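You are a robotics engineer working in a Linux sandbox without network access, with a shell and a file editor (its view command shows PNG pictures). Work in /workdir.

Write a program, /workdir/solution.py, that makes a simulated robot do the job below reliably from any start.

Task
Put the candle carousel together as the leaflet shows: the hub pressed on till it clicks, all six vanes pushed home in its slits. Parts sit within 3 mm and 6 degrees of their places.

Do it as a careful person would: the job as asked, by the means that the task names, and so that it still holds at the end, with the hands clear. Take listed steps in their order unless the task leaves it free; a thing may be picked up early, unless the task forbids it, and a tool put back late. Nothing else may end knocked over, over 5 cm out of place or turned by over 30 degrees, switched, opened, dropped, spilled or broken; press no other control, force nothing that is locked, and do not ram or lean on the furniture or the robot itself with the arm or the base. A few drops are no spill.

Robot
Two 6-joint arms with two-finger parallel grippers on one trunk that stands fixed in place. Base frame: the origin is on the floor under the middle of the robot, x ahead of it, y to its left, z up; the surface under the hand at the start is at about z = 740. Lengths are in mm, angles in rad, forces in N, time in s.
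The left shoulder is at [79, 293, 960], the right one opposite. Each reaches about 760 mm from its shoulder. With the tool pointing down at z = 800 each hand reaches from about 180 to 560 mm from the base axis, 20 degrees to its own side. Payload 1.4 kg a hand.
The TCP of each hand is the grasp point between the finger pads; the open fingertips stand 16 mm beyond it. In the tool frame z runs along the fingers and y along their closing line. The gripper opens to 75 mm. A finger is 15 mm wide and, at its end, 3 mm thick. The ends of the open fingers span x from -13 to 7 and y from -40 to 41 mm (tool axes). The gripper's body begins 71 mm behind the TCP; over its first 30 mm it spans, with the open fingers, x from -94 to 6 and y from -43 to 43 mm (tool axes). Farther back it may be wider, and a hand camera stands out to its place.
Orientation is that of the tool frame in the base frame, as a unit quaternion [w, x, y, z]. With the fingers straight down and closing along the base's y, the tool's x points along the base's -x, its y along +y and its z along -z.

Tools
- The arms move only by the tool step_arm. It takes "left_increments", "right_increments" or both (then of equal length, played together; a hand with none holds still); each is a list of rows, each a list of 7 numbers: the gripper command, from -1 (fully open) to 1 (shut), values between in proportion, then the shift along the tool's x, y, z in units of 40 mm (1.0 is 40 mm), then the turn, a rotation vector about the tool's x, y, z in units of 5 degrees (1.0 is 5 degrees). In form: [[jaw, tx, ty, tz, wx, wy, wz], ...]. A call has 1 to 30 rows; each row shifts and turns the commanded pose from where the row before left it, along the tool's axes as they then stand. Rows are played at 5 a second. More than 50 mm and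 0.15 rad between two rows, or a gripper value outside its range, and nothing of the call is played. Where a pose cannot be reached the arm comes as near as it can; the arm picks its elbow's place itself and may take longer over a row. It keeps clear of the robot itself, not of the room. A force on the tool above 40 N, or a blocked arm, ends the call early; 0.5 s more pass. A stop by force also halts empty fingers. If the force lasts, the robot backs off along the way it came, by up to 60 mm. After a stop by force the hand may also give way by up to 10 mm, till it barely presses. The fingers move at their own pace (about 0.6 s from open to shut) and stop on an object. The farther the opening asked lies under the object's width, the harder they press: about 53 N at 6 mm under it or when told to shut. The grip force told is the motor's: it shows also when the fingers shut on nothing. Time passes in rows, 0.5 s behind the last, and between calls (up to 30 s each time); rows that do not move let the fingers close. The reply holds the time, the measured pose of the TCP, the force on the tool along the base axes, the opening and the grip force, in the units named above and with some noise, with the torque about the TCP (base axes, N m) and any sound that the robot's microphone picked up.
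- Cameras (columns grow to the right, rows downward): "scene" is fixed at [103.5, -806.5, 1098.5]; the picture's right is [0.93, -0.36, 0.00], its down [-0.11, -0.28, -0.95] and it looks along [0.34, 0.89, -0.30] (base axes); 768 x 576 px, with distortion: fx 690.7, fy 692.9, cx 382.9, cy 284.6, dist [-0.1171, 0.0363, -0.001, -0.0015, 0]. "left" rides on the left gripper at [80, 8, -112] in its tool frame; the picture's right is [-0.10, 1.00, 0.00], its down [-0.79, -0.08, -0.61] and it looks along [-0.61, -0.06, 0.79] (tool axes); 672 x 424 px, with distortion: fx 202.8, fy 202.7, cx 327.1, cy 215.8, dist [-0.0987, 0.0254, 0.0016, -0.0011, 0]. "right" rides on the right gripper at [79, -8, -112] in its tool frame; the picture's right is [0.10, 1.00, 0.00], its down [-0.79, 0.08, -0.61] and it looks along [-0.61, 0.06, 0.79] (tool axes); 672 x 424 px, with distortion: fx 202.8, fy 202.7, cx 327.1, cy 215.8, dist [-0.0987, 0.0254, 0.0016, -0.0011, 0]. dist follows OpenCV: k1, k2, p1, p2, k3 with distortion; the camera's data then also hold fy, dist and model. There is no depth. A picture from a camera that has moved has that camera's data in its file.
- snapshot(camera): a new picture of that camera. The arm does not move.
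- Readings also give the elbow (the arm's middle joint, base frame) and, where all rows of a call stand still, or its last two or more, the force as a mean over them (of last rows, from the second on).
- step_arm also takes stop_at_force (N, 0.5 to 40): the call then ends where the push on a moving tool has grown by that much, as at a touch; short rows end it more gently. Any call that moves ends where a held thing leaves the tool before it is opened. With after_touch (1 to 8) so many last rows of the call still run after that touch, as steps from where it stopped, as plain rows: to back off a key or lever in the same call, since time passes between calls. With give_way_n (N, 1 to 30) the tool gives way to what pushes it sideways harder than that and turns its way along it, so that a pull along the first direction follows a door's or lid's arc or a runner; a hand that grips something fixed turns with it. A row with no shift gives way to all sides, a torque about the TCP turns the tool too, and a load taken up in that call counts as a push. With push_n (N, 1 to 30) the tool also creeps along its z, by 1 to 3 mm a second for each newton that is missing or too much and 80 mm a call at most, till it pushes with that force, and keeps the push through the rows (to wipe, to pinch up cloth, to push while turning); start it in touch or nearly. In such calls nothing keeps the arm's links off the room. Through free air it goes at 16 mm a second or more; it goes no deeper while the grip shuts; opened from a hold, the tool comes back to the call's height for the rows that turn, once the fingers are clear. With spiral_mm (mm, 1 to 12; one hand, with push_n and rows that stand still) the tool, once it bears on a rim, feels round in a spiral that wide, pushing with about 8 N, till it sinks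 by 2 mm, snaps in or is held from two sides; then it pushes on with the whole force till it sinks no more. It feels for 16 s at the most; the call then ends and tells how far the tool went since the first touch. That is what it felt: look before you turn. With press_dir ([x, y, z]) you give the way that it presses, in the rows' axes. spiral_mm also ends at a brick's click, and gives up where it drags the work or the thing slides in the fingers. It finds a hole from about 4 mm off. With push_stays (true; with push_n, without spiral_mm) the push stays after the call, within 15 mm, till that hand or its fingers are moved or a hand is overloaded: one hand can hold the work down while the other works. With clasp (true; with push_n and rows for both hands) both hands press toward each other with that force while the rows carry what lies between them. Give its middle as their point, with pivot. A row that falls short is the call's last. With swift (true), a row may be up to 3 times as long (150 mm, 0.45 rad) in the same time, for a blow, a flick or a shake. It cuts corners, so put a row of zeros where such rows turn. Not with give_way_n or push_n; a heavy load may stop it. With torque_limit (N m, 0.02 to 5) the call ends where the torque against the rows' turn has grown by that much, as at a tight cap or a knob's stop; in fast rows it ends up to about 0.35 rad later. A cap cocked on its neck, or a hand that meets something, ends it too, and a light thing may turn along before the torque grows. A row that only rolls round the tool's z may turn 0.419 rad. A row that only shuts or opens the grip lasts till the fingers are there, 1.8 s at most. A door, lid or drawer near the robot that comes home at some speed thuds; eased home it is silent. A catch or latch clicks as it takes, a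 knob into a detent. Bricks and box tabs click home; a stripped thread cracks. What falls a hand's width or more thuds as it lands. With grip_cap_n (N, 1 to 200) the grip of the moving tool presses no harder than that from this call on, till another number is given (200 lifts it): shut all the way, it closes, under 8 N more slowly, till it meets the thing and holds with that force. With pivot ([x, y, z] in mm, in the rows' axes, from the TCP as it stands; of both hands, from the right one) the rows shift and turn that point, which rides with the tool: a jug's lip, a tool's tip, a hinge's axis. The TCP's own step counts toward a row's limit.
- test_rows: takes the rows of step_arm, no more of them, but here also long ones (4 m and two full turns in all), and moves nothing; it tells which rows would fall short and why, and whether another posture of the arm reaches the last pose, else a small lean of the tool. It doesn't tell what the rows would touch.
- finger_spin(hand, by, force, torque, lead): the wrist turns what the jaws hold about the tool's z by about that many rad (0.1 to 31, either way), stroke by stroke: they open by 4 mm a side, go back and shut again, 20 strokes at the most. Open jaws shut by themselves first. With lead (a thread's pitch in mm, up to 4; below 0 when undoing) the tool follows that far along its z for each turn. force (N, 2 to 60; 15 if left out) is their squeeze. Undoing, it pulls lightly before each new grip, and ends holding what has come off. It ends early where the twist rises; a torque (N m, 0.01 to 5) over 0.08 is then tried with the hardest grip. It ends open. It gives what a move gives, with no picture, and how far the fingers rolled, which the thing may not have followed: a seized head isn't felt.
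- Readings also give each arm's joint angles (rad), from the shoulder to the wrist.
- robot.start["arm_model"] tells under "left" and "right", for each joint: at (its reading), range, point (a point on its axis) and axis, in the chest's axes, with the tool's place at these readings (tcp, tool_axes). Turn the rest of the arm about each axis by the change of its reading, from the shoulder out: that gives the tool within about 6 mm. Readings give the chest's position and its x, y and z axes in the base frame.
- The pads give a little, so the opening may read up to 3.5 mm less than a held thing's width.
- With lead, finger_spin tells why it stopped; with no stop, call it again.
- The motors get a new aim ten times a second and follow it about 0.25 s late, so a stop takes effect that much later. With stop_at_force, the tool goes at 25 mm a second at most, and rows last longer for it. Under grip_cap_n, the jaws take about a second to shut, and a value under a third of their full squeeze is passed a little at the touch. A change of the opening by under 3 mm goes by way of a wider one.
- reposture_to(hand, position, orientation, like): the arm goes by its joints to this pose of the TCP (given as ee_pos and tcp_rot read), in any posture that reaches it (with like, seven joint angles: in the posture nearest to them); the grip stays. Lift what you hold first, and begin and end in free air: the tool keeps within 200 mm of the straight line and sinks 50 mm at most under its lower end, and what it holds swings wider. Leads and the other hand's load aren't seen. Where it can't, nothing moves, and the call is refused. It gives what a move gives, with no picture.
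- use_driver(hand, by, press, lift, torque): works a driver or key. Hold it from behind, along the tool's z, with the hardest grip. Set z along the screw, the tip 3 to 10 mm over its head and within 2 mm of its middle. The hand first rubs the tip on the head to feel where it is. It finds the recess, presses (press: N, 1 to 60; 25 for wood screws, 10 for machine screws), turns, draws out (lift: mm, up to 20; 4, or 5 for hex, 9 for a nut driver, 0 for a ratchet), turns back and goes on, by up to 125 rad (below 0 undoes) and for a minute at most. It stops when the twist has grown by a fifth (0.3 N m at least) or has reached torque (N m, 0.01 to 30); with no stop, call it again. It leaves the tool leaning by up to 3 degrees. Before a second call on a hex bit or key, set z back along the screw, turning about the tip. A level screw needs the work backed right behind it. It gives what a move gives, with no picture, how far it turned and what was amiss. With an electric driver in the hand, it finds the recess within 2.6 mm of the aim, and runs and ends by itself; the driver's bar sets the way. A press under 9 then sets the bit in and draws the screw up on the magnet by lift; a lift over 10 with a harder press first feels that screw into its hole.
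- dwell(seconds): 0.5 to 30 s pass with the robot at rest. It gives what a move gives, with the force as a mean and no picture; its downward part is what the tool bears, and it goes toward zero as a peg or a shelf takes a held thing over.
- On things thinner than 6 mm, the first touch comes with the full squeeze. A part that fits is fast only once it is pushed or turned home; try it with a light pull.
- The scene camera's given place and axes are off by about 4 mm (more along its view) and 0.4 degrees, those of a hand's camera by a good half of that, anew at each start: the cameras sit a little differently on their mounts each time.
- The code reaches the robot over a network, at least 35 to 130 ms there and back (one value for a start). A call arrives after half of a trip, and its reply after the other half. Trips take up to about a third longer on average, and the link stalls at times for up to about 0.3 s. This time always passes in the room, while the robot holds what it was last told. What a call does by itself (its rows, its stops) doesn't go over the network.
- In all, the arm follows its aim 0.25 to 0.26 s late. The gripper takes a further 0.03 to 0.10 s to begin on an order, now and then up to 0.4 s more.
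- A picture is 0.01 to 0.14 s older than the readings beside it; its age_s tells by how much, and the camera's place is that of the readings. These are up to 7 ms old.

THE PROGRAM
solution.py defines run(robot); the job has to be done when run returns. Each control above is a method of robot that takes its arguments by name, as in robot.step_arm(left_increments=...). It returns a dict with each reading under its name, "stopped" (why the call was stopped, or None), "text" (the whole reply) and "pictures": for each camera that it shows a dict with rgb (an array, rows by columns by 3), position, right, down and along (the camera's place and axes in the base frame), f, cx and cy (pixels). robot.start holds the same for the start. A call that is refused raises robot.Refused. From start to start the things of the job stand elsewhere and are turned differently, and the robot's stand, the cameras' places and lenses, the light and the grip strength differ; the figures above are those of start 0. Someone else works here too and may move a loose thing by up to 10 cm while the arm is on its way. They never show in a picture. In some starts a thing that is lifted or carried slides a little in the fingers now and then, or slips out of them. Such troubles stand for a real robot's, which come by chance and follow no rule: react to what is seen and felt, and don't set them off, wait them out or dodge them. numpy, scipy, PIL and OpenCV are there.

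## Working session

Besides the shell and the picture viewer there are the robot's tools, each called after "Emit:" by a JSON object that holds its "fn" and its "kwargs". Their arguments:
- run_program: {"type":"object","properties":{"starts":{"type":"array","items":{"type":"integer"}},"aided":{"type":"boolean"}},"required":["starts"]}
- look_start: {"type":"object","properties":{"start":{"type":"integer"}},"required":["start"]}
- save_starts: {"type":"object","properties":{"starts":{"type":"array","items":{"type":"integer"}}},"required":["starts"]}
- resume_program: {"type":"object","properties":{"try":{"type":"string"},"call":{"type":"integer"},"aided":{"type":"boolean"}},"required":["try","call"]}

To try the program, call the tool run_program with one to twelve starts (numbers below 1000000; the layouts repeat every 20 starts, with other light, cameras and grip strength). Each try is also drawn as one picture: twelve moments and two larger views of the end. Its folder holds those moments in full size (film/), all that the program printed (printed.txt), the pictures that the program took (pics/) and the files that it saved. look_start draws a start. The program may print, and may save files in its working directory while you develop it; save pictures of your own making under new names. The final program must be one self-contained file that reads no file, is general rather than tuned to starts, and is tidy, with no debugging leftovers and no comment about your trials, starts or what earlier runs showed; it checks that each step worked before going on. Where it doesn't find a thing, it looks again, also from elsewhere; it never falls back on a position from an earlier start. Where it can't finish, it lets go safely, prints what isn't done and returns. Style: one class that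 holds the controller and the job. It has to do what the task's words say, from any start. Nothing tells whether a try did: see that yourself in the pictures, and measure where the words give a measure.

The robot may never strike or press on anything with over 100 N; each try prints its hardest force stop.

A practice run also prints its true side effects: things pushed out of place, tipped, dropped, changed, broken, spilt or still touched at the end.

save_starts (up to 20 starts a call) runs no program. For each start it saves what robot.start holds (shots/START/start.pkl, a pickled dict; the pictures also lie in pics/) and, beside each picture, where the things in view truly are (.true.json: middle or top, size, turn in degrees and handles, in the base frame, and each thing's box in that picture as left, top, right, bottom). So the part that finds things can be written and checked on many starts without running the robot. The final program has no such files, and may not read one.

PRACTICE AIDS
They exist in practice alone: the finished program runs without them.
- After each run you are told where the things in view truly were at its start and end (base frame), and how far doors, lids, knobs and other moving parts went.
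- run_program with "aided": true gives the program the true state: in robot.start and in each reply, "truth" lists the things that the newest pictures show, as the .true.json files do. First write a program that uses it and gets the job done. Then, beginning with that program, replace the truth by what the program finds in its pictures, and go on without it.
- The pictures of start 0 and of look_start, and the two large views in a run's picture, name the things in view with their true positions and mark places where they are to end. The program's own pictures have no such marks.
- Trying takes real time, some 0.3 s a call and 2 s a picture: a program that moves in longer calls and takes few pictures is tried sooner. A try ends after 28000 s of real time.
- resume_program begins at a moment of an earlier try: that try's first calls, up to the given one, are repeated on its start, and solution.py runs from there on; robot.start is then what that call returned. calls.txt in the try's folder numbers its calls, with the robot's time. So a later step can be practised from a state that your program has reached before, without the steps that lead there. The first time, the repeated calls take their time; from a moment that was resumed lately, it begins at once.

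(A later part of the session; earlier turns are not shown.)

```bash
cd /workdir; cat src/5_move.py
```

```text
    # Moving

    def send(self, side, commands, rest):
        """Commands an arm through joint postures, then lets it stand for some rows."""
        arm, rows = self.arms[side], []
        T = forward(arm.links, arm.command)[0]
        for q in commands:
            distance, angle = apart(T, forward(arm.links, q)[0])
            for posture in np.linspace(arm.command, q, 2 + int(max(distance / 40, angle / 7)))[1:]:
                U = forward(arm.links, posture)[0]
                step, T = inv(T) @ U, U
                rows.append(np.r_[arm.jaw, step[:3, 3] / 40, np.degrees(rotvec(step[:3, :3])) / 5].tolist())
            arm.command = q
        rows += [[arm.jaw, 0, 0, 0, 0, 0, 0]] * rest
        for i in range(0, len(rows), 30):
            reply = self.robot.step_arm(**{side + '_increments': rows[i:i + 30]})
            self.now.update(reply)
            self.clicks += any(sound in str(reply.get('heard')) for sound in ('snap', 'click'))
            q = np.array(reply[side + '_joint angles'])[JOINTS]
            tool, points, axes = forward(arm.links, q)
            q += np.linalg.pinv(cross(axes, tool[:3, 3] - points).T) @ (reply[side + '_ee_pos'] - tool[:3, 3])
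            self.read_joints(side, q)
            if reply['stopped'] or 'out of reach' in reply['text']:
                arm.command, arm.adrift = q, True
                raise Trouble(f'the {side} arm was stopped: {reply["stopped"] or "out of reach"}')

    def drive(self, side, path, load=None):
        """Leads an arm along postures, aiming past each by what weight and friction keep it short.

        A move through free air (no load) teaches that amount. A load is a further bend of the joints.
        """
        arm = self.arms[side]
        self.send(side, [q + arm.sag + (0 if load is None else load) for q in path], 1)
        if load is None:
            for _ in range(3):
                if np.abs(path[-1] - arm.q).max() > .015:
                    self.send(side, [], 3)
            arm.sag = arm.sag + .6 * np.clip(path[-1] - arm.q, -.012, .012)

    def posture(self, side, T, seed=None):
        """The readings at which the tool truly stands at a pose, or None."""
        links, offsets = self.arms[side].links, self.mean[SPAN[side + ' joints']]
        flange = inv(self.error(side + ' shift')) @ T @ inv(self.error(side))
        q = inverse(links, flange, links.rest if seed is None else seed + offsets)
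        return None if q is None else q - offsets

    def leeway(self, side, q):
        links = self.arms[side].links
        return -1 if q is None else min(slack(links, q), slack(links, q + self.mean[SPAN[side + ' joints']]))

    def glide(self, side, T, pace=8, load=None):
        """Moves the tool along a straight line, by the pace in each row."""
        start, path = self.where(side), [self.arms[side].q]
        distance, angle = apart(start, T)
        for share in np.linspace(0, 1, 2 + int(max(distance / pace, angle / 3)))[1:]:
            path.append(self.posture(side, between(start, T, share), path[-1]))
            if self.leeway(side, path[-1]) < min(0, self.leeway(side, path[0]) - .03):
                raise Trouble(f'the {side} hand cannot reach that far')
        self.drive(side, path[1:], load)

    def steer(self, side, T, point=(0, 0, 0), within=.4, pace=8):
        """Brings the tool to a pose, till a point in its frame is close to where it should be."""
        for _ in range(5):
            self.glide(side, T, pace)
            if length(apply(self.where(side), point) - apply(T, point)) < within:
                return

    def bend(self, side, force, point):
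        """How far the joints yield when the arm pushes with a force at a point."""
        _, points, axes = forward(self.arms[side].links, self.arms[side].q + self.mean[SPAN[side + ' joints']])
        return cross(axes, point - apply(self.error(side + ' shift'), points)) @ force / STIFFNESS

    def set_opening(self, side, opening, rest=0):
        self.arms[side].jaw = float(np.clip(1 - opening / 37.5, -1, 1))
        if rest:
            self.send(side, [], rest)

    def held(self, side):
        return next((name for name in PARTS if self.tree[name][0] == side), None)

    def obstacles(self, side, *but):
        return [body for body in self.bodies() if body.frame not in (side, side + ' arm', self.held(side), *but)]

    def clearance(self, side, q, opening, obstacles, load=None, limit=25):
        """How near an arm, and a part that it carries, comes to the obstacles at a posture."""
        own = self.limbs(side, q, opening)[:-1]
        if load:
            own.append(self.body(load, own[2].T @ self.tree[load][1] @ self.error(load)))
        return gap(own, obstacles, limit)

    def route(self, side, goal):
        """The postures by which an arm gets to a goal and keeps clear, drawn back and raised at either end if need be."""
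        arm, obstacles, load = self.arms[side], self.obstacles(side), self.held(side)
        opening = max(self.now[side + '_opening'], 37.5 * (1 - arm.jaw))
        ends = [(forward(arm.links, q)[0], self.clearance(side, q, opening, obstacles, load)) for q in (arm.q, goal)]

        def steps(a, b):
            distance, angle = apart(forward(arm.links, a)[0], forward(arm.links, b)[0])
            rows = int(np.ceil(max(distance / 22, angle / 4.5, np.abs(b - a).max() / .08) - 1e-6))
            shares = np.linspace(0, 1, rows + 2 if rows else 1)[1:, None]
            return list(a + (b - a) * shares ** 2 * (3 - 2 * shares))

        @cache
        def margin(a, b):
            least = 0
            for q in steps(np.array(a), np.array(b)):
                T = forward(arm.links, q)[0]
                wanted = min(22, *(room - 2 + .15 * apart(T, end)[0] for end, room in ends))
                least = min(least, self.clearance(side, q, opening, obstacles, load, wanted) - wanted)
                if least < -max(3, .6 * wanted):
                    return -np.inf
            return least

        def ways_out(q):
            backs = [inverse(arm.links, forward(arm.links, q)[0] @ at(0, 0, -back), q) for back in (0, 25, 60)]
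            return [(up + .1 * i, [back, back - up * np.eye(6)[1]]) for i, back in enumerate(backs)
                    for up in (0, .12, .25, .45) if i == 0 or self.leeway(side, back) > 0]

        options = [(a + b + len(middle) / 2, [arm.q, *first, *middle, *last[::-1], goal]) for (a, first), (b, last), middle
                   in product(ways_out(arm.q), ways_out(goal), ([], [self.parking(side)]))]
        best = np.inf, None
        for cost, vias in sorted(options, key=lambda option: option[0]):
            legs = [(tuple(a), tuple(b)) for a, b in zip(vias, vias[1:])]
            for leg in legs[:2] + legs[-2:] + legs[2:-2]:
                cost -= margin(*leg) / 8 if cost < best[0] else 0
            best = min(best, (cost, vias), key=lambda b: b[0])
        return best[1] and [q for a, b in zip(best[1], best[1][1:]) for q in steps(a, b)]

    def travel(self, side, goal):
        """Takes an arm to a posture by a free way."""
        arm = self.arms[side]
        if self.leeway(side, goal) < 0:
            raise Trouble(f'the {side} hand cannot reach its place')
        path = self.route(side, goal)
        if path is None:
            raise Trouble(f'the {side} hand has no free way')
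        if arm.adrift:
            arm.command, arm.sag, arm.adrift = arm.q, np.zeros(6), False
        if path:
            self.drive(side, path)
        if self.held(side):
            self.doubt(self.held(side), SLIDING)

    def parking(self, side):
        return self.posture(side, aim((270, 340 if side == 'left' else -340, 1030), 0, 15))

    def park(self, side):
        if np.abs(self.parking(side) - self.arms[side].q).max() > .1:
            self.travel(side, self.parking(side))
```

```bash
cd /workdir; cat src/6_job.py
```

```text
    # Choosing

    def best_pose(self, side, options, opening, obstacles):
        """Of (cost, tool poses, result), the merit and result of that which leaves most room at its poses."""
        rated = []
        for cost, poses, result in options:
            postures = [self.posture(side, poses[0])]
            if self.leeway(side, postures[0]) > .04:
                postures += [self.posture(side, T, postures[0]) for T in poses[1:]]
                leeway = min(self.leeway(side, q) for q in postures)
                if leeway > .04:
                    rated.append((min(leeway, .25) / .25 - cost - .08 * length(postures[0][4:] - [np.pi / 2, 0]),
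                                  postures, result))
        best = -np.inf, None
        for merit, postures, result in sorted(rated, key=lambda r: -r[0]):
            if merit > best[0]:
                room = min(self.clearance(side, q, opening, obstacles, limit=16) for q in postures)
                if room > 0 and merit + (room - 16) / 8 > best[0]:
                    best = merit + (room - 16) / 8, result
        return best

    def free_seats(self, name):
        taken = [(parent, local[:3, 3]) for parent, local in self.seats.values()]
        return [(parent, local) for parent, local in kind_of(name).seats
                if not any(parent == other and length(local[:3, 3] - point) < 1 for other, point in taken)]

    def choose_seat(self, name, hold, opening):
        """The merit of the best seat for a part on which the tool has a given hold, and that seat."""
        kind, options = kind_of(name), []
        for parent, local in self.free_seats(name):
            for spin in kind.turns:
                home = self.where(parent) @ local @ spin
                poses = [home @ hold, home @ pose(kind.out * (kind.entry + 22)) @ hold, home @ hold @ at(0, 0, -40)]
                options.append((0, poses, (parent, local @ spin)))
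        other = SIDES[kind.side == 'left']
        return self.best_pose(kind.side, options, opening, self.obstacles(kind.side, name, other, other + ' arm'))

    def choose_grasp(self, name):
        """The tool's pose on a part that suits both its picking and its placing, and the part's width there."""
        kind, part, best = kind_of(name), self.where(name), (-np.inf, None)
        other = SIDES[kind.side == 'left']
        obstacles = self.obstacles(kind.side, name, other, other + ' arm')
        for hold, width, cost in sorted(kind.holds, key=lambda h: h[2]):
            if 2 - cost > best[0]:
                options = [(cost, [part @ G, part @ G @ at(0, 0, -50), at(0, 0, 30) @ part @ G], G)
                           for G in (spin @ hold for spin in kind.turns)]
                merit, grasp = self.best_pose(kind.side, options, width + 20, obstacles)
                if merit + 1 > best[0]:
                    merit += self.choose_seat(name, hold, width + 12)[0]
                    best = max(best, (merit, (grasp, width)), key=lambda b: b[0])
        if best[1] is None:
            raise Trouble(f'there is no way to take the {name} to its place')
        return best[1]

    def post_watcher(self, side, point, worker_poses):
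        """Sets a free hand where its camera sees a point from another side than the working hand's does."""
        worker = SIDES[side == 'left']
        limbs = [limb for T in worker_poses for limb in self.limbs(worker, self.posture(worker, T, self.arms[worker].q), 60)]
        obstacles, mount = self.obstacles(side) + limbs, self.tree[side + ' camera'][1][:3, 3]
        taken, options = unit(point - self.where(worker + ' camera')[:3, 3]), []
        for heading in range(-120, 121, 15):
            for lean in (20, 35, 50, 65):
                for aside, ahead in ((0, 85), (0, 120), (0, 200), (-120, 30), (120, 30), (-130, 80), (130, 80)):
                    T = aim(point, heading, lean) @ at(-45, aside, -ahead)
                    eye = apply(T, mount)
                    way = unit(point - eye)
                    hidden = cast(limbs[:3], eye, unit(point + box(-8, 8, -8, 8, -8, 8) - eye)).depth < length(point - eye)
                    options.append((length(point - eye) / 100 + 2 * abs(way @ taken) + 2 * hidden.mean() - way[2], T))
        for _, T in sorted(options, key=lambda option: option[0]):
            q = self.posture(side, T)
            if self.leeway(side, q) > .08 and self.clearance(side, q, 75, obstacles, limit=26) > 25:
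                self.set_opening(side, 75)
                return self.travel(side, q)

    # The steps of the job

    def survey(self):
        """Finds the three holders from above, from further places if one doesn't show."""
        for name in HOLDERS:
            self.tree.pop(name, None)
        for x, y, heading in ((350, 210, -15), (380, 130, -25), (380, 300, 5), (300, 250, 20)):
            for side, sign, names in (('left', 1, ('block', 'base')), ('right', -1, ('rest', 'base'))):
                self.travel(side, self.posture(side, aim((x, sign * y, 1020), sign * heading, 18)))
                pic = self.snap(side)
                for name in names:
                    if name not in self.tree:
                        self.find(pic, name)
                self.study(pic)
            if all(name in self.tree for name in HOLDERS):
                return
        raise Trouble('not all of the kit can be found')

    def pick(self, name):
        kind = kind_of(name)
        side, holder = kind.side, self.tree[name][0]
        self.park(SIDES[side == 'left'])
        grasp, width = self.choose_grasp(name)
        self.set_opening(side, width + 20)
        self.travel(side, self.posture(side, self.where(name) @ grasp @ at(0, 0, -50)))
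        for back, within in ((22, 2), (0, .6)):
            self.look(side, holder, name)
            self.steer(side, self.where(name) @ grasp @ at(0, 0, -back), within=within, pace=6)
        self.look(side, holder, name)
        if apart(self.where(side), self.where(name) @ grasp)[0] > .8:
            self.steer(side, self.where(name) @ grasp, within=.6)
        self.set_opening(side, width + 4, 1)
        self.set_opening(side, 0, 3)
        if not width - 4.5 < self.now[side + '_opening'] < width + 2:
            raise Trouble(f'the fingers have not closed on the {name}')
        local = self.where(name, side)
        self.hang(name, side, at(0, -apply(local, grasp[:3, 3])[1], 0) @ local, (.7, .7, .7, 1.5, 1.5, 1.5))
        self.glide(side, at(0, 0, 18) @ self.where(side), 3, load=0)
        self.glide(side, at(0, 0, 14) @ self.where(side))
        self.look(side, name)

    def track(self, name, seat, out):
        """The tool's pose when the part that it holds is so far out of its seat."""
        kind, home = kind_of(name), self.where(seat[0]) @ seat[1]
        if name == 'arch':
            lean = apply(self.where('spindle'), [0, 0, 176]) - home[:3, 3]
            home = at(*lean[:2] * np.clip((out - 20) / 20, 0, 1), 0) @ home
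        return home @ pose(kind.out * out) @ self.where(kind.side, name)

    def standing_out(self, name, seat):
        kind = kind_of(name)
        return (apply(inv(seat[1]) @ self.where(name, seat[0]), kind.tip) - kind.tip) @ kind.out

    def push(self, name, seat):
        """Feeds the held part into its seat, pressing harder while it stalls, but lightly on the rim."""
        kind, force = kind_of(name), 0
        out = self.standing_out(name, seat)
        for _ in range(60):
            way = -(self.where(seat[0]) @ seat[1])[:3, :3] @ kind.out
            self.glide(kind.side, self.track(name, seat, max(out - 2, -1.5)),
                       load=self.bend(kind.side, force * way, apply(self.where(name), kind.tip)))
            before, out = out, self.standing_out(name, seat)
            if before - out > 2.5:
                force = max(force - 2, 0)
            elif before - out < .6:
                if force >= (kind.force if out < kind.depth - 3 else 6):
                    break
                force += max(2, force / 4)
        for share in (.5, 0):
            self.glide(kind.side, self.track(name, seat, out),
                       load=self.bend(kind.side, share * force * way, apply(self.where(name), kind.tip)))
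        self.doubt(name, SLIDING)

    def place(self, name):
        kind = kind_of(name)
        side, watcher, width = kind.side, SIDES[kind.side == 'left'], self.now[kind.side + '_opening']
        seat = self.choose_seat(name, self.where(side, name), width + 12)[1]
        if seat is None:
            raise Trouble(f'the {name} cannot be brought to its place')
        self.travel(side, self.posture(side, self.track(name, seat, kind.entry + 22)))
        self.look(side, seat[0], name)
        mouth = apply(self.where(seat[0]) @ seat[1], kind.first + kind.out * kind.entry)
        self.post_watcher(watcher, mouth, [self.where(side), self.track(name, seat, 0)])
        for _ in range(4):
            for out, within in ((kind.entry + 10, 1.5), (kind.entry + 3.5, .4)):
                self.look(watcher, seat[0], name)
                self.steer(side, self.track(name, seat, out), apply(self.where(name, side), kind.first), within, 4)
                self.look(side, seat[0], name)
            self.look(watcher, seat[0], name)
            self.steer(side, self.track(name, seat, kind.entry + 2), apply(self.where(name, side), kind.first))
            self.push(name, seat)
            self.look(side, name)
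            self.look(watcher, name)
            if self.standing_out(name, seat) < 2:
                break
            self.glide(side, self.track(name, seat, kind.entry + 8), 3, load=0)
        else:
            raise Trouble(f'the {name} does not go in')
        self.hang(name, seat[0], self.where(name, seat[0]), (.5, .5, .5, 1.5, 1.5, 1.5))
        self.seats[name] = seat
        self.set_opening(side, width + 14, 3)
        self.glide(side, self.where(side) @ at(0, 0, -40), 6)
        self.look(side, name)
        self.look(watcher, name)

    def assemble(self, name):
        self.pick(name)
        self.place(name)

    def prepare_job(self):
        for side in SIDES:
            self.fit(self.prepare(self.now['pictures'][side], side), [side])
        self.survey()
```

```bash
cd /workdir; cat dev/hooks.py dev/show.py dev/mock.py dev/resume.py dev/build.py dev/sub.py dev/watchdog.py; cat /tmp/s.py; ls runs runs/007_start18 | head -120
```

```text
import pickle, time, base64, zlib, traceback, os
np.set_printoptions(precision=1, suppress=True, linewidth=220)
HALF = dict(base=18, spindle=88, arch=74, finial=19, candle=32, vane=0, hub=12, block=11, rest=10)
STATE = None; LIMIT = 1500; OVER = True
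def short(n): return n[:2] + (n[-1] if ' ' in n else '')
def six(T): return np.r_[T[:3, 3], np.degrees(rotvec(T[:3, :3]))]
class Wrap:
    def __init__(s, robot, dev): s.r, s.d, s.start, s.Refused = robot, dev, robot.start, getattr(robot, 'Refused', Exception)
    def step_arm(s, **k):
        s.d.calls += 1; r = s.r.step_arm(**k)
        notes = [l for l in r['text'].split('\n') if l.split(':')[0] not in r or l.startswith('heard')]
        if notes or r['stopped']: s.d.say('   NOTE', r['stopped'] or '', notes)
        return r
    def snapshot(s, **k):
        s.d.calls += 1; r = s.r.snapshot(**k); s.d.truth = r.get('truth') or []; return r
class Dev(Carousel):
    KEEP = ('tree', 'mean', 'cov', 'arms', 'seats', 'clicks', 'calls')
    def __init__(s, robot):
        s.calls = 0; s.truth = []; s.t0 = time.time(); s.logf = open('log.txt', 'w'); s.rec = []; s.pushing = None
        w = Wrap(robot, s)
        if STATE:
            st = pickle.loads(zlib.decompress(base64.b64decode(STATE))); now = dict(robot.start); w.start = st.pop('start')
            super().__init__(w); s.__dict__.update(st); s.now.update({k: v for k, v in now.items() if k != 'pictures'})
            s.now.update(st['now'])
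        else: super().__init__(w)
        s.start0 = {k: v for k, v in w.start.items() if k != 'pictures'}
        s.start0['pictures'] = {c: {k: v for k, v in p.items() if k != 'rgb'} for c, p in w.start['pictures'].items()}
    def say(s, *a): print(f"[{s.calls} t{s.now['time_s']:.0f}]", *a, file=s.logf, flush=True)
    def state(s): return {k: v for k, v in s.__dict__.items() if k not in ('robot', 'forms', 'room', 'logf', 'rec', 't0', 'start0', 'truth', 'now', 'rng')}
    def check(s, tag):
        st = s.state(); st['start'] = s.start0; st['now'] = {k: v for k, v in s.now.items() if k not in ('pictures', 'truth')}
        pickle.dump(st, open(f'ck_{s.calls:04d}_{tag.replace(" ", "")}.pkl', 'wb')); s.say('=====', tag, f'real {time.time() - s.t0:.0f}')
    def pick(s, name): s.check('pick ' + name); return super().pick(name)
    def place(s, name): s.check('place ' + name); s.pushing = name; return super().place(name)
    def push(s, name, seat, *a):
        s.ps = (name, seat); s.trace = []; s.check('push ' + name)
        try: return super().push(name, seat, *a)
        finally: s.ps = None; s.say('  push', ' '.join(s.trace))
    def bend(s, side, force, point): s.lastF = length(force); return super().bend(side, force, point)
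    def drive(s, side, path, load=None):
        a = s.arms[side]; q0 = a.q
        try: return super().drive(side, path, load)
        finally:
            s.rec.append(dict(side=side, q0=q0, path=np.array(path), q=a.q, cmd=a.command, load=load, sag=a.sag.copy(), F=s.now[side + '_contact_force'], call=s.calls))
            if getattr(s, 'ps', None):
                n, seat = s.ps; k = kind_of(n); rel = inv(seat[1]) @ s.where(n, seat[0]); d = apply(rel, k.tip) - k.tip; o = d @ k.out
                s.trace.append(f"{o:.1f}/{length(d - o * k.out):.1f}@{s.lastF:.0f}({length(np.array(s.now[side + '_contact_force'])):.0f})")
    def steer(s, side, T, point=(0, 0, 0), *a, **k):
        c = s.calls; super().steer(side, T, point, *a, **k)
        s.say('  steer', s.calls - c, apply(s.where(side), point) - apply(T, point), f'{apart(s.where(side), T)[1]:.1f}deg')
    def travel(s, side, goal):
        super().travel(side, goal); T = s.where(side); z = T[:3, 2]
        s.say('  travel', side, T[:3, 3], f'head {bearing(z):.0f} lean {np.degrees(np.arccos(-z[2])):.0f} leeway {s.leeway(side, goal):.2f}')
    def fit(s, pic, names):
        m = super().fit(pic, names); s.match = m; s.first = getattr(s, 'first', None) or m; return m
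    def find(s, pic, name, *a):
        r = super().find(pic, name, *a); s.say('  find', name, r, six(s.where(name)) if r else ''); return r
    def study(s, pic):
        s.first = None; before = s.belief(); r = super().study(pic)
        txt = ' '.join(f"{short(n)}:{k}/{v * 100:.0f}" for n, (k, v) in sorted(s.first.items()) if k >= 12)
        s.say('  look', pic['camera'][0], txt, 'LOST ' + ','.join(map(short, r[1])) if r[1] else '', s.rel())
        pickle.dump(dict(pic={k: v for k, v in pic.items() if k not in ('rgb', 'image', 'shares')}, before=before, after=s.belief(), arms=s.arms, truth=s.truth,
                         now={k: v for k, v in s.now.items() if k not in ('pictures', 'truth', 'text')}), open(f'lk_{s.calls:04d}.pkl', 'wb'))
        return r
    def rel(s):
        n = s.held('left') or s.held('right') or s.pushing
        if not n or n not in s.known() or 'base' not in s.tree: return ''
        k = n.split()[0]; est = apply(s.where(n, 'base'), [0, 0, HALF[k]]); out = f'| {short(n)} {est}'
        B = [t for t in s.truth if t['name'].endswith('base')]; P = [t for t in s.truth if t['name'].endswith(k)]
        if B and P:
            B = inv(at(*B[0]['centre']) @ rz(B[0]['yaw']) @ at(0, 0, -18))
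            if (B @ s.where('base'))[0, 0] < 0: B = rz(180) @ B
            t = min(P, key=lambda t: length(apply(B, t['centre']) - est)); out += f" true{apply(B, t['centre']) - est} tilt{t['tilt']}"
        return out
def run(robot):
    off = _watchdog(LIMIT); c = None
    try: c = Dev(robot); script(c)
    except BaseException as e:
        print(traceback.format_exc()[-700:] if not isinstance(e, Trouble) else f'TROUBLE {e}')
        if c: c.say('EXC', repr(e))
    finally:
        off()
        if c: c.check('end'); pickle.dump(c.rec, open('rec.pkl', 'wb')); print('calls', c.calls, 'sim', c.now['time_s'], 'real', round(time.time() - c.t0))
import cv2,numpy as np
def overlay(c,pic,names=None,sc=2,crop=None):
    e=c.edges(pic,names or c.known()); im=pic['rgb'][...,::-1]; crop=crop or [0,0,im.shape[1],im.shape[0]]
    im=cv2.resize(np.ascontiguousarray(im[crop[1]:crop[3],crop[0]:crop[2]]),None,fx=sc,fy=sc,interpolation=cv2.INTER_CUBIC)
    for p in (e.uv-crop[:2]+.5)*sc-.5: cv2.circle(im,(int(p[0]*16),int(p[1]*16)),14,(0,255,0),-1,cv2.LINE_AA,4)
    return im
import pickle,sys,glob
sys.path.insert(0,'/workdir/dev')
def load(run,call,when='after'):
    import sol
    st=pickle.load(open(sorted(glob.glob(run+'/ck_*.pkl'))[0],'rb'))
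    class R: start=st['start']
    c=load.c=getattr(load,'c',None) or sol.Carousel(R)
    d=pickle.load(open(f'{run}/lk_{call:04d}.pkl','rb')); c.revert(d[when]); c.arms=d['arms']; c.now.update(d['now']); side=d['pic']['camera'].split()[0]
    k=sorted(glob.glob(run+"/lk_*.pkl")).index(f"{run}/lk_{call:04d}.pkl"); f=sorted([x for x in glob.glob(run+"/pics/*.png") if "/000_" not in x],key=lambda x:int(x.split("/")[-1].split("_")[0]))[k:]
    pic=c.prepare({**d['pic'],'rgb':cv2.imread(f[0])[...,::-1].copy()},side); c.truth=d['truth']
    return c,pic
def ck(f):
    import sol
    st=pickle.load(open(f,'rb'))
    class R: start=st.pop('start')
    c=sol.Carousel(R); now=st.pop('now'); c.__dict__.update(st); c.now.update(now); return c
if __name__=='__main__':
    # show.py run scale cols raw(0/1/2) call[:name[:w:h]]...
    from sol import *
    run,sc,cols,raw=sys.argv[1],float(sys.argv[2]),int(sys.argv[3]),int(sys.argv[4]); ims=[]
    for a in sys.argv[5:]:
        a=a.split(':'); c,pic=load(run,int(a[0])); crop=None
        if len(a)>1:
            n=a[1].replace('_',' '); w,h=map(int,a[2:4]) if len(a)>2 else (200,150)
            p=project(pic,apply(c.where(n,pic['camera']),c.forms[n.split()[0]].centre if n not in SIDES else [0,0,0])).astype(int)
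            x,y=np.clip(p[0]-w//2,0,672-w),np.clip(p[1]-h//2,0,424-h); crop=[x,y,x+w,y+h]
        for names in [[c.known()+list(SIDES)],[['base_']],[['base_'],c.known()+list(SIDES)]][raw]:
            im=overlay(c,pic,names,sc,crop); cv2.putText(im,a[0],(3,14),0,.5,(0,255,255),1); ims.append(im)
    H=max(i.shape[0] for i in ims);W=max(i.shape[1] for i in ims); ims=[np.pad(i,((0,H-i.shape[0]),(0,W-i.shape[1]),(0,0))) for i in ims]
    while len(ims)%cols: ims.append(0*ims[0])
    cv2.imwrite('/workdir/v/m.png',np.vstack([np.hstack(ims[i:i+cols]) for i in range(0,len(ims),cols)]))
# kinematic mock: plans and motions only
import sys,pickle,time,traceback; sys.path.insert(0,'/workdir/dev')
from sol import *; from truthlib import truth,start
np.set_printoptions(precision=0,suppress=True,linewidth=190)
HALF=dict(base=18,block=11,rest=10)
class M(Carousel):
    def __init__(s,i):
        class R: pass
        R.start=start(i); super().__init__(R); s.D=truth(i); s.t=0; s.out=[]; s.low=99
    def send(s,side,commands,rest):
        a=s.arms[side]; s.t+=.2*(len(commands)+rest)+.6
        if len(commands): a.command=commands[-1]; s.read_joints(side,a.command)
        h=s.held(side); w=getattr(s,'w',0)
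        s.now[side+'_opening']=max(37.5*(1-a.jaw),w-1 if a.jaw==1 else 0)
    def choose_grasp(s,name):
        r=super().choose_grasp(name); s.w=r[1]; return r
    def best_pose(s,*a,**k):
        r=super().best_pose(*a,**k); s.merit=r[0]; return r
    def snap(s,side): return None
    def study(s,pic): return set(s.known()),set()
    def fit(s,*a): return {}
    def prepare(s,*a): return None
    def find(s,pic,n,*a):
        t=s.D[n][0]; s.hang(n,None,at(*t['centre'])@rz(t['yaw'])@at(0,0,-HALF[n]),np.zeros(6)); return True
    def push(s,name,seat,*a): s.glide(kind_of(name).side,s.track(name,seat,0)); s.note(kind_of(name).side,f'm{s.merit:.1f}'); return True
    def note(s,side,x=''):
        z=s.where(side)[:3,2]; s.out.append(f'{side[0]}{bearing(z):.0f}/{np.degrees(np.arccos(-z[2])):.0f}{x}')
    def pick(s,n): s.out.append('|'+n[:2]); super().pick(n); s.note(kind_of(n).side)
    def post_watcher(s,side,point,*a):
        super().post_watcher(side,point,*a); s.note(side,f'd{length(s.where(side+" camera")[:3,3]-point):.0f}')
if __name__=='__main__':
  for i in eval(sys.argv[1]):
    t=time.time(); m=M(i)
    try:
        m.prepare_job()
        for n in (eval(sys.argv[2]) if len(sys.argv)>2 else PARTS): m.assemble(n)
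    except Trouble as e: m.out.append('TROUBLE '+str(e))
    print(i,f'{time.time()-t:.0f}s sim{m.t:.0f}',' '.join(m.out),flush=True)
# resume.py ck_file script.py -> dev build that starts from that checkpoint
import sys,zlib,base64,os
s=base64.b64encode(zlib.compress(open(sys.argv[1],'rb').read())).decode()
open('/tmp/state.py','w').write(f"STATE = '{s}'\n"); os.system('python3 /workdir/dev/build.py /tmp/state.py '+' '.join(sys.argv[2:]))
import glob,sys,os
# build.py [script.py]  -> solution.py ; with a script: dev build with hooks
src=''.join(open(f).read() for f in sorted(glob.glob('/workdir/src/*.py')))
open('/workdir/dev/sol.py','w').write(src)
if len(sys.argv)>1:
    if sys.argv[1]=='lib': sys.exit()
    src+=open('/workdir/dev/watchdog.py').read()+open('/workdir/dev/hooks.py').read()
    for a in sys.argv[1:]: src+='\n'+(open(a).read() if os.path.exists(a) else a)+'\n'
open('/workdir/solution.py','w').write(src)
import glob
def sub(old,new,count=1):
    hits=[f for f in sorted(glob.glob('/workdir/src/*.py'))+['/workdir/dev/hooks.py'] if __import__('os').path.exists(f) and old in open(f).read()]
    assert len(hits)==1,(hits,old[:80])
    s=open(hits[0]).read(); assert count==0 or s.count(old)==count,(s.count(old),old[:80])
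    open(hits[0],'w').write(s.replace(old,new))
def method(name,text):
    """replace a whole method (or top-level def) by new text"""
    import re
    for f in sorted(glob.glob('/workdir/src/*.py')):
        s=open(f).read(); m=re.search(r'^( *)def '+name+r'\(',s,re.M)
        if m:
            ind=len(m.group(1)); e=re.compile(r'^ {0,%d}[^ \n)]'%ind,re.M).search(s,s.index('\n',m.start()))
            end=e.start() if e else len(s)
            open(f,'w').write(s[:m.start()]+(text.strip('\n')+('\n\n' if ind else '\n\n\n') if text.strip() else '')+s[end:]); return
    raise KeyError(name)

def _watchdog(seconds):
    import signal, threading, os, sys
    def bell(*_): raise KeyboardInterrupt('watchdog')
    try: signal.signal(signal.SIGALRM, bell); signal.alarm(seconds)
    except Exception as e: print('no alarm', e)
    def kill(): print('watchdog kill', flush=True); os._exit(3)
    t = threading.Timer(seconds + 60, kill); t.daemon = True; t.start()
    def off():
        t.cancel()
        try: signal.alarm(0)
        except Exception: pass
    return off
LIMIT = 900
def tr(c):
    t = c.now.get('truth') or []
    return ' '.join(f"{x['name'].split()[-1][:2]}{np.array(x['centre']).astype(int)}{x['yaw']:.0f}/{x['tilt']}h{x['foot_top_z'][1]-x['foot_top_z'][0]:.0f}" for x in t if x['name'].split()[-1] in ('hub', 'base', 'arch') or x['name'].endswith('vane') and x['centre'][2] > 800)
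def script(c):
    name = 'hub'; s = 'left'; seat = c.choose_seat(name, c.where(s, name), 60)[1]
    seat = min(((seat[0], at(0, 0, 164) @ rz(60 * k)) for k in range(6)), key=lambda x: apart(c.where('spindle') @ x[1], c.where('hub'))[1])
    c.look('left'); c.steer(s, c.track(name, seat, 14))
    for o in (10, 7, 5, 3, 2, 1, 0, -1, -2):
        c.glide(s, c.track(name, seat, o), load=0)
        if c.clicks: break
    c.hang(name, 'spindle', seat[1], (.3, .3, .3, .5, .5, 3)); c.seats[name] = seat
    c.set_opening(s, 62, 3); c.glide(s, c.where(s) @ at(0, 0, -40), 6); c.look(s); c.look('right')
    KINDS['vane'].holds = [(aim((19, 0, 0), 180, 30) @ at(0, 0, -10), 32, 0)]
    name = 'vane 1'; c.pick(name)
    K = min(range(6), key=lambda k: abs(bearing((c.where('hub') @ slit(k))[:3, 0]) + 81)); seat = 'hub', slit(K) @ at(27.7, 0, 0)
    G = rz(60 * K) @ aim((0, 0, 20), -30, 50) @ at(0, 0, -8)
    c.set_opening(s, 66); c.travel(s, c.posture(s, c.where('hub') @ G @ at(0, 0, -45)))
    for back in (25, 0): c.look(s); c.steer(s, c.where('hub') @ G @ at(0, 0, -back), within=.7)
    c.look(s); c.set_opening(s, 52, 1); c.set_opening(s, 0, 3); c.look(s); c.say(c.now['left_opening'], tr(c))
    r = 'right'; c.travel(r, c.posture(r, c.track(name, seat, 35)))
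    for o in (22, 16, 14): c.look(r); c.look(s); c.steer(r, c.track(name, seat, o), apply(c.where(name, r), (-40, 0, 0)), .6)
    TL = c.where(s); way = -(c.where('hub') @ seat[1])[:3, 0]; P = c.where('hub')[:3, 3] + [0, 0, 12]
    for o in np.arange(12, -1, -2.):
        c.glide(r, c.track(name, seat, o), load=0); c.say(o, round(c.standing_out(name, seat), 1), tr(c))
    for f in (3, 6, 10, 14, 18, 22, 26, 30, 22, 14, 7, 2):
        c.glide(r, c.track(name, seat, 0), load=c.bend(r, f * way, P))
        c.glide(s, TL, load=c.bend(s, -f * way, P))
        c.say('F', f, round(c.standing_out(name, seat), 1), c.now['right_contact_force'], c.now['left_contact_force'], tr(c))
    c.set_opening(s, 62, 3); c.glide(s, c.where(s) @ at(0, 0, -40), 6); c.say(tr(c)); c.look(r)
    for o in (2, 4, 6, 8, 4, 0, -3, -5, -2, 0):
        c.glide(r, c.track(name, seat, o), load=0); c.say('pull', o, tr(c))
    c.park(s); c.look(r)
    T0 = c.where(r); C = c.where('base')[:3, 3]; H0 = c.where('spindle')
    for a in range(10, 61, 10):
        c.glide(r, pose(C) @ rz(a) @ pose(-C) @ T0, 5); c.say('swing', a, tr(c))
    c.hang('spindle', 'base', c.where('spindle', 'base') @ rz(60), (.3, .3, .1, 1, 1, 4)); c.look(r)
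    for o in (-2, -5, -7, -4, -1, 0):
        c.glide(r, c.track(name, seat, o), load=0); c.say('home', o, tr(c))
    c.hang(name, 'hub', seat[1], (1, 2, 2, 2, 4, 4)); c.seats[name] = seat
    for op in (33, 36, 46): c.set_opening(r, op, 2); c.say(op, tr(c))
    c.glide(r, c.where(r) @ at(0, 0, -40), 6); c.say(tr(c)); c.look(r); c.say(six(c.error(name)))
    for k in range(2): c.now.update(c.robot.r.dwell(seconds=20)); c.say(tr(c))
    c.look(r); c.say(six(c.error(name)))
    c.assemble('finial')
runs:
002_start0
003_start0
003_start13
003_start7
004_start0
005_start0
006_start0
007_start0
007_start1
007_start13
007_start18
008_start0
009_start0
010_start0
011_start0
012_start0

runs/007_start18:
calls.txt
ck_0004_pickspindle.pkl
ck_0023_placespindle.pkl
ck_0043_pushspindle.pkl
ck_0070_pushspindle.pkl
ck_0098_pushspindle.pkl
ck_0124_pushspindle.pkl
ck_0135_end.pkl
film
film.png
lk_0002.pkl
lk_0004.pkl
lk_0007.pkl
lk_0009.pkl
lk_0015.pkl
lk_0023.pkl
lk_0025.pkl
lk_0027.pkl
lk_0030.pkl
lk_0031.pkl
lk_0037.pkl
lk_0038.pkl
lk_0051.pkl
lk_0052.pkl
lk_0054.pkl
lk_0057.pkl
lk_0058.pkl
lk_0064.pkl
lk_0065.pkl
lk_0079.pkl
lk_0080.pkl
lk_0082.pkl
lk_0085.pkl
lk_0086.pkl
lk_0092.pkl
lk_0093.pkl
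lk_0105.pkl
lk_0106.pkl
lk_0108.pkl
lk_0111.pkl
lk_0112.pkl
lk_0118.pkl
lk_0119.pkl
lk_0133.pkl
lk_0134.pkl
log.txt
pics
printed.txt
rec.pkl
solution.py
```

View /workdir/start0/pics/000_scene.png

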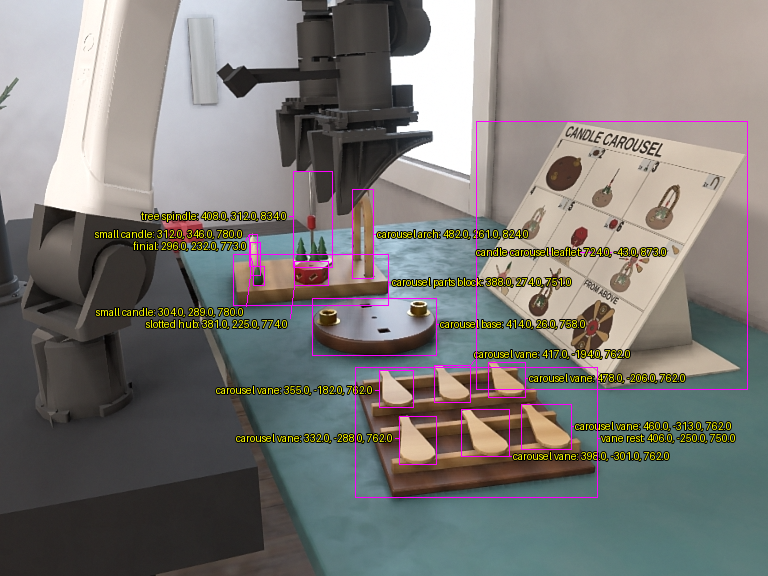

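```bash
cd /workdir; head -60 runs/007_start18/log.txt | cut -c1-260; export OMP_NUM_THREADS=1; python3 dev/build.py lib; python3 dev/show.py runs/007_start18 2.2 2 0 23:base:330:260 25:base:330:260 31:base:330:260 37:base:330:260
```

```text
[1 t6]   travel left [ 349.6  209.8 1019.9] head -15 lean 18 leeway 0.37
[2 t6]   find block True [488.7 274.7 740.   -0.   -0.  -90.3]
[2 t6]   find base True [480.2  60.8 740.    0.    0.   84. ]
[2 t6]   look l ar:99/87 ba:185/91 bl:134/93 ca1:16/83 ca2:14/92 fi:14/94 hu:55/78 sp:131/86  
[3 t16]   travel right [ 348.7 -210.1 1019.7] head 16 lean 18 leeway 0.37
[4 t16]   find rest True [ 424.5 -208.6  740.     0.    -0.   -81.7]
[4 t16]   look r ar:78/80 ba:145/90 bl:72/91 hu:43/81 re:344/90 sp:77/85 va1:39/92 va2:35/91 va3:32/91 va4:39/93 va5:36/91 va6:31/90  
[4 t16] ===== pick spindle real 40
[5 t23]   travel right [ 271.9 -341.1 1030.8] head -2 lean 15 leeway 0.20
[6 t26]   travel left [485.7 322.7 924.8] head 1 lean 20 leeway 0.69
[7 t26]   look l ar:153/90 ba:183/87 bl:120/94 ca2:14/93 fi:19/92 hu:81/80 re:18/79 sp:230/85  
[8 t29]   steer 1 [-0.7  1.2  0.4] 0.4deg
[9 t29]   look l ar:145/89 ba:154/85 bl:127/94 fi:13/90 hu:97/79 sp:253/84  
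[14 t35]   steer 5 [ 0.2 -0.  -0.6] 0.1deg
[15 t35]   look l ar:148/90 ba:156/84 bl:134/94 hu:96/83 sp:291/84  
[18 t39]   steer 3 [-0.2 -0.2 -0.4] 0.0deg
[23 t45]   look l ar:141/90 ba:150/87 bl:118/93 hu:88/82 sp:255/83  | sp [255.6   1.7 124.9] true[-0.6 -2.6  0.1] tilt0
[23 t45] ===== place spindle real 80
[24 t50]   travel left [472.9  66.2 917.3] head -24 lean 21 leeway 0.62
[25 t50]   look l ar:138/89 ba:262/89 bl:72/91 hu:57/87 re:304/76 sp:261/87 va1:19/84 va2:21/89 va3:18/90 va4:15/88 va5:12/93 va6:14/92  | sp [  2.4   2.6 134.9] true[ 0.3 -0.2  0.1] tilt1
[26 t58]   travel right [493.6 -74.4 836.3] head 30 lean 65 leeway 0.75
[27 t58]   look r ar:53/74 ba:197/47 bl:39/77 fi:12/92 hu:48/82 re:129/90 sp:167/85 va3:90/87  | sp [  2.4   2.6 135.1] true[-0.5 -1.4 -0.1] tilt1
[29 t61]   steer 2 [0.9 1.1 0.5] 0.3deg
[30 t61]   look l ar:102/93 ba:281/90 bl:65/92 hu:51/87 re:171/78 sp:259/84 va2:14/92  | sp [  0.4  -0.7 120.7] true[-0.3 -0.3  0.3] tilt1
[31 t61]   look r ar:54/73 ba:197/46 bl:32/85 fi:12/92 hu:40/79 re:130/91 sp:174/82 va3:91/86 LOST ba | sp [  0.5  -0.5 120.8] true[-0.3 -0.5  0.2] tilt1
[36 t68]   steer 5 [ 0.4 -0.6 -0.6] 0.2deg
[37 t68]   look l ar:94/91 ba:294/32 bl:66/91 hu:45/87 re:174/74 sp:268/86 LOST ba | sp [ -0.5  -0.1 112.5] true[ 4.6 -0.4 -0.5] tilt0
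[38 t68]   look r ar:58/70 ba:196/44 bl:27/87 fi:12/92 hu:32/75 re:130/90 sp:175/82 va3:91/81 LOST ba | sp [  4.3   0.4 112.5] true[-0.2 -0.9  0.5] tilt0
[43 t76]   steer 5 [-0.2 -1.5 -0. ] 0.3deg
[43 t76] ===== push spindle real 142
[50 t83]   push 15.2/0.5@0(5) 14.6/1.0@0(6) 14.1/0.8@2(5) 13.7/0.2@4(5) 13.3/1.5@6(7) 14.0/1.0@3(4) 15.3/1.7@0(5)
[51 t83]   look l ar:95/92 ba:301/31 bl:66/91 hu:42/88 re:168/75 sp:265/85 LOST ba | sp [ -0.6  -1.1 111.5] true[ 4.8 -0.4 -0.5] tilt0
[52 t83]   look r ar:61/73 ba:186/63 bl:26/87 fi:12/92 hu:37/75 re:132/90 sp:171/84 va3:91/84  | sp [ -0.9  -1.5 111.2] true[ 5.1 -0.  -0.2] tilt0
[52 t83]   out 16.2
[54 t85]   look r ar:59/73 ba:186/64 bl:30/86 fi:12/92 hu:36/79 re:129/91 sp:168/83 va3:91/85  | sp [ -0.6  -0.7 117. ] true[ 5.8 -0.7  0. ] tilt0
[56 t88]   steer 2 [ 0.6  1.  -0.1] 0.2deg
[57 t88]   look l ar:95/92 ba:288/28 bl:65/92 hu:40/87 re:160/73 sp:262/85 LOST ba | sp [  1.1  -0.3 119.9] true[ 5.1 -1.   0.1] tilt0
[58 t88]   look r ar:51/72 ba:190/45 bl:33/86 ca2:12/75 fi:12/92 hu:38/79 re:129/91 sp:171/82 va3:91/85 LOST ba | sp [  6.6   0.2 119.9] true[-0.4 -1.4  0.1] tilt0
[63 t95]   steer 5 [-0.6  0.3 -0.4] 0.1deg
[64 t95]   look l ar:99/92 ba:294/33 bl:66/92 hu:46/87 re:167/76 sp:264/85 LOST ba | sp [  0.6   0.3 113.6] true[ 4.5 -0.7 -0.6] tilt0
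[65 t95]   look r ar:64/72 ba:195/46 bl:28/87 ca2:13/77 fi:12/92 hu:30/77 re:128/92 sp:175/83 va3:91/84 LOST ba | sp [  5.4   0.5 113.5] true[-0.3 -0.9 -0.5] tilt0
[70 t103]   steer 5 [0.1 0.4 0.1] 0.2deg
[70 t103] ===== push spindle real 198
[78 t111]   push 16.3/0.2@0(1) 15.7/0.3@0(1) 14.1/0.8@2(6) 13.9/1.0@2(8) 13.6/1.2@4(9) 13.4/1.6@6(9) 14.2/1.1@3(8) 14.6/0.6@0(6)
[79 t111]   look l ar:102/93 ba:308/32 bl:69/91 hu:47/88 re:171/76 sp:270/85 LOST ba | sp [  0.8   0.2 110.4] true[ 4.4 -1.6 -0.4] tilt0
[80 t111]   look r ar:60/74 ba:187/66 bl:26/86 ca2:14/79 fi:12/92 hu:34/84 re:131/91 sp:175/84 va3:90/85  | sp [  0.3  -0.3 110.2] true[ 4.9 -1.1 -0.2] tilt0
[80 t111]   out 15.2
[82 t114]   look r ar:63/70 ba:187/64 bl:29/86 ca2:14/78 fi:12/92 hu:33/85 re:130/91 sp:169/82 va3:90/84  | sp [  0.3  -0.5 116.4] true[ 4.9 -0.9 -0.4] tilt0
[84 t116]   steer 2 [ 0.2  0.3 -0.6] 0.3deg
[85 t116]   look l ar:107/92 ba:285/30 bl:65/91 hu:47/88 re:166/74 sp:267/85 va2:12/91 LOST ba | sp [  0.2  -0.4 119.2] true[ 5.  -1.  -0.2] tilt0
[86 t116]   look r ar:58/72 ba:200/44 bl:30/86 ca2:14/78 fi:12/92 hu:38/81 re:128/91 sp:174/82 va3:89/85 LOST ba | sp [  5.5   0.  119.1] true[-0.3 -1.4 -0.1] tilt0
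[91 t124]   steer 5 [ 1.5 -0.2  1.6] 0.3deg
[92 t124]   look l ar:87/92 ba:287/30 bl:66/92 hu:34/89 re:164/74 sp:265/85 LOST ba | sp [ -0.5  -1.4 115.7] true[ 4.7 -0.1  0.3] tilt0
[93 t124]   look r ar:68/73 ba:198/43 bl:28/86 ca2:14/83 fi:12/92 hu:34/84 re:129/91 sp:174/83 va3:89/85 LOST ba | sp [  4.4  -0.9 115.7] true[-0.2 -0.6  0.3] tilt0
[98 t131]   steer 5 [-0.  -0.3 -1.6] 0.2deg
[98 t131] ===== push spindle real 251
[104 t137]   push 14.9/0.9@0(3) 14.5/0.8@2(4) 14.1/0.9@4(6) 13.8/1.1@6(11) 14.7/1.4@3(9) 15.1/1.1@0(6)
[105 t137]   look l ar:87/93 ba:299/32 bl:65/92 hu:45/88 re:172/74 sp:271/85 LOST ba | sp [ -1.    0.3 110.6] true[ 5.1 -0.8 -0.6] tilt0
[106 t137]   look r ar:62/74 ba:183/64 bl:26/87 ca2:14/79 fi:12/92 hu:35/80 re:131/90 sp:169/82 va3:89/86  | sp [ -1.4  -0.1 110.2] true[ 5.4 -0.4 -0.2] tilt0
[106 t137]   out 15.2
```

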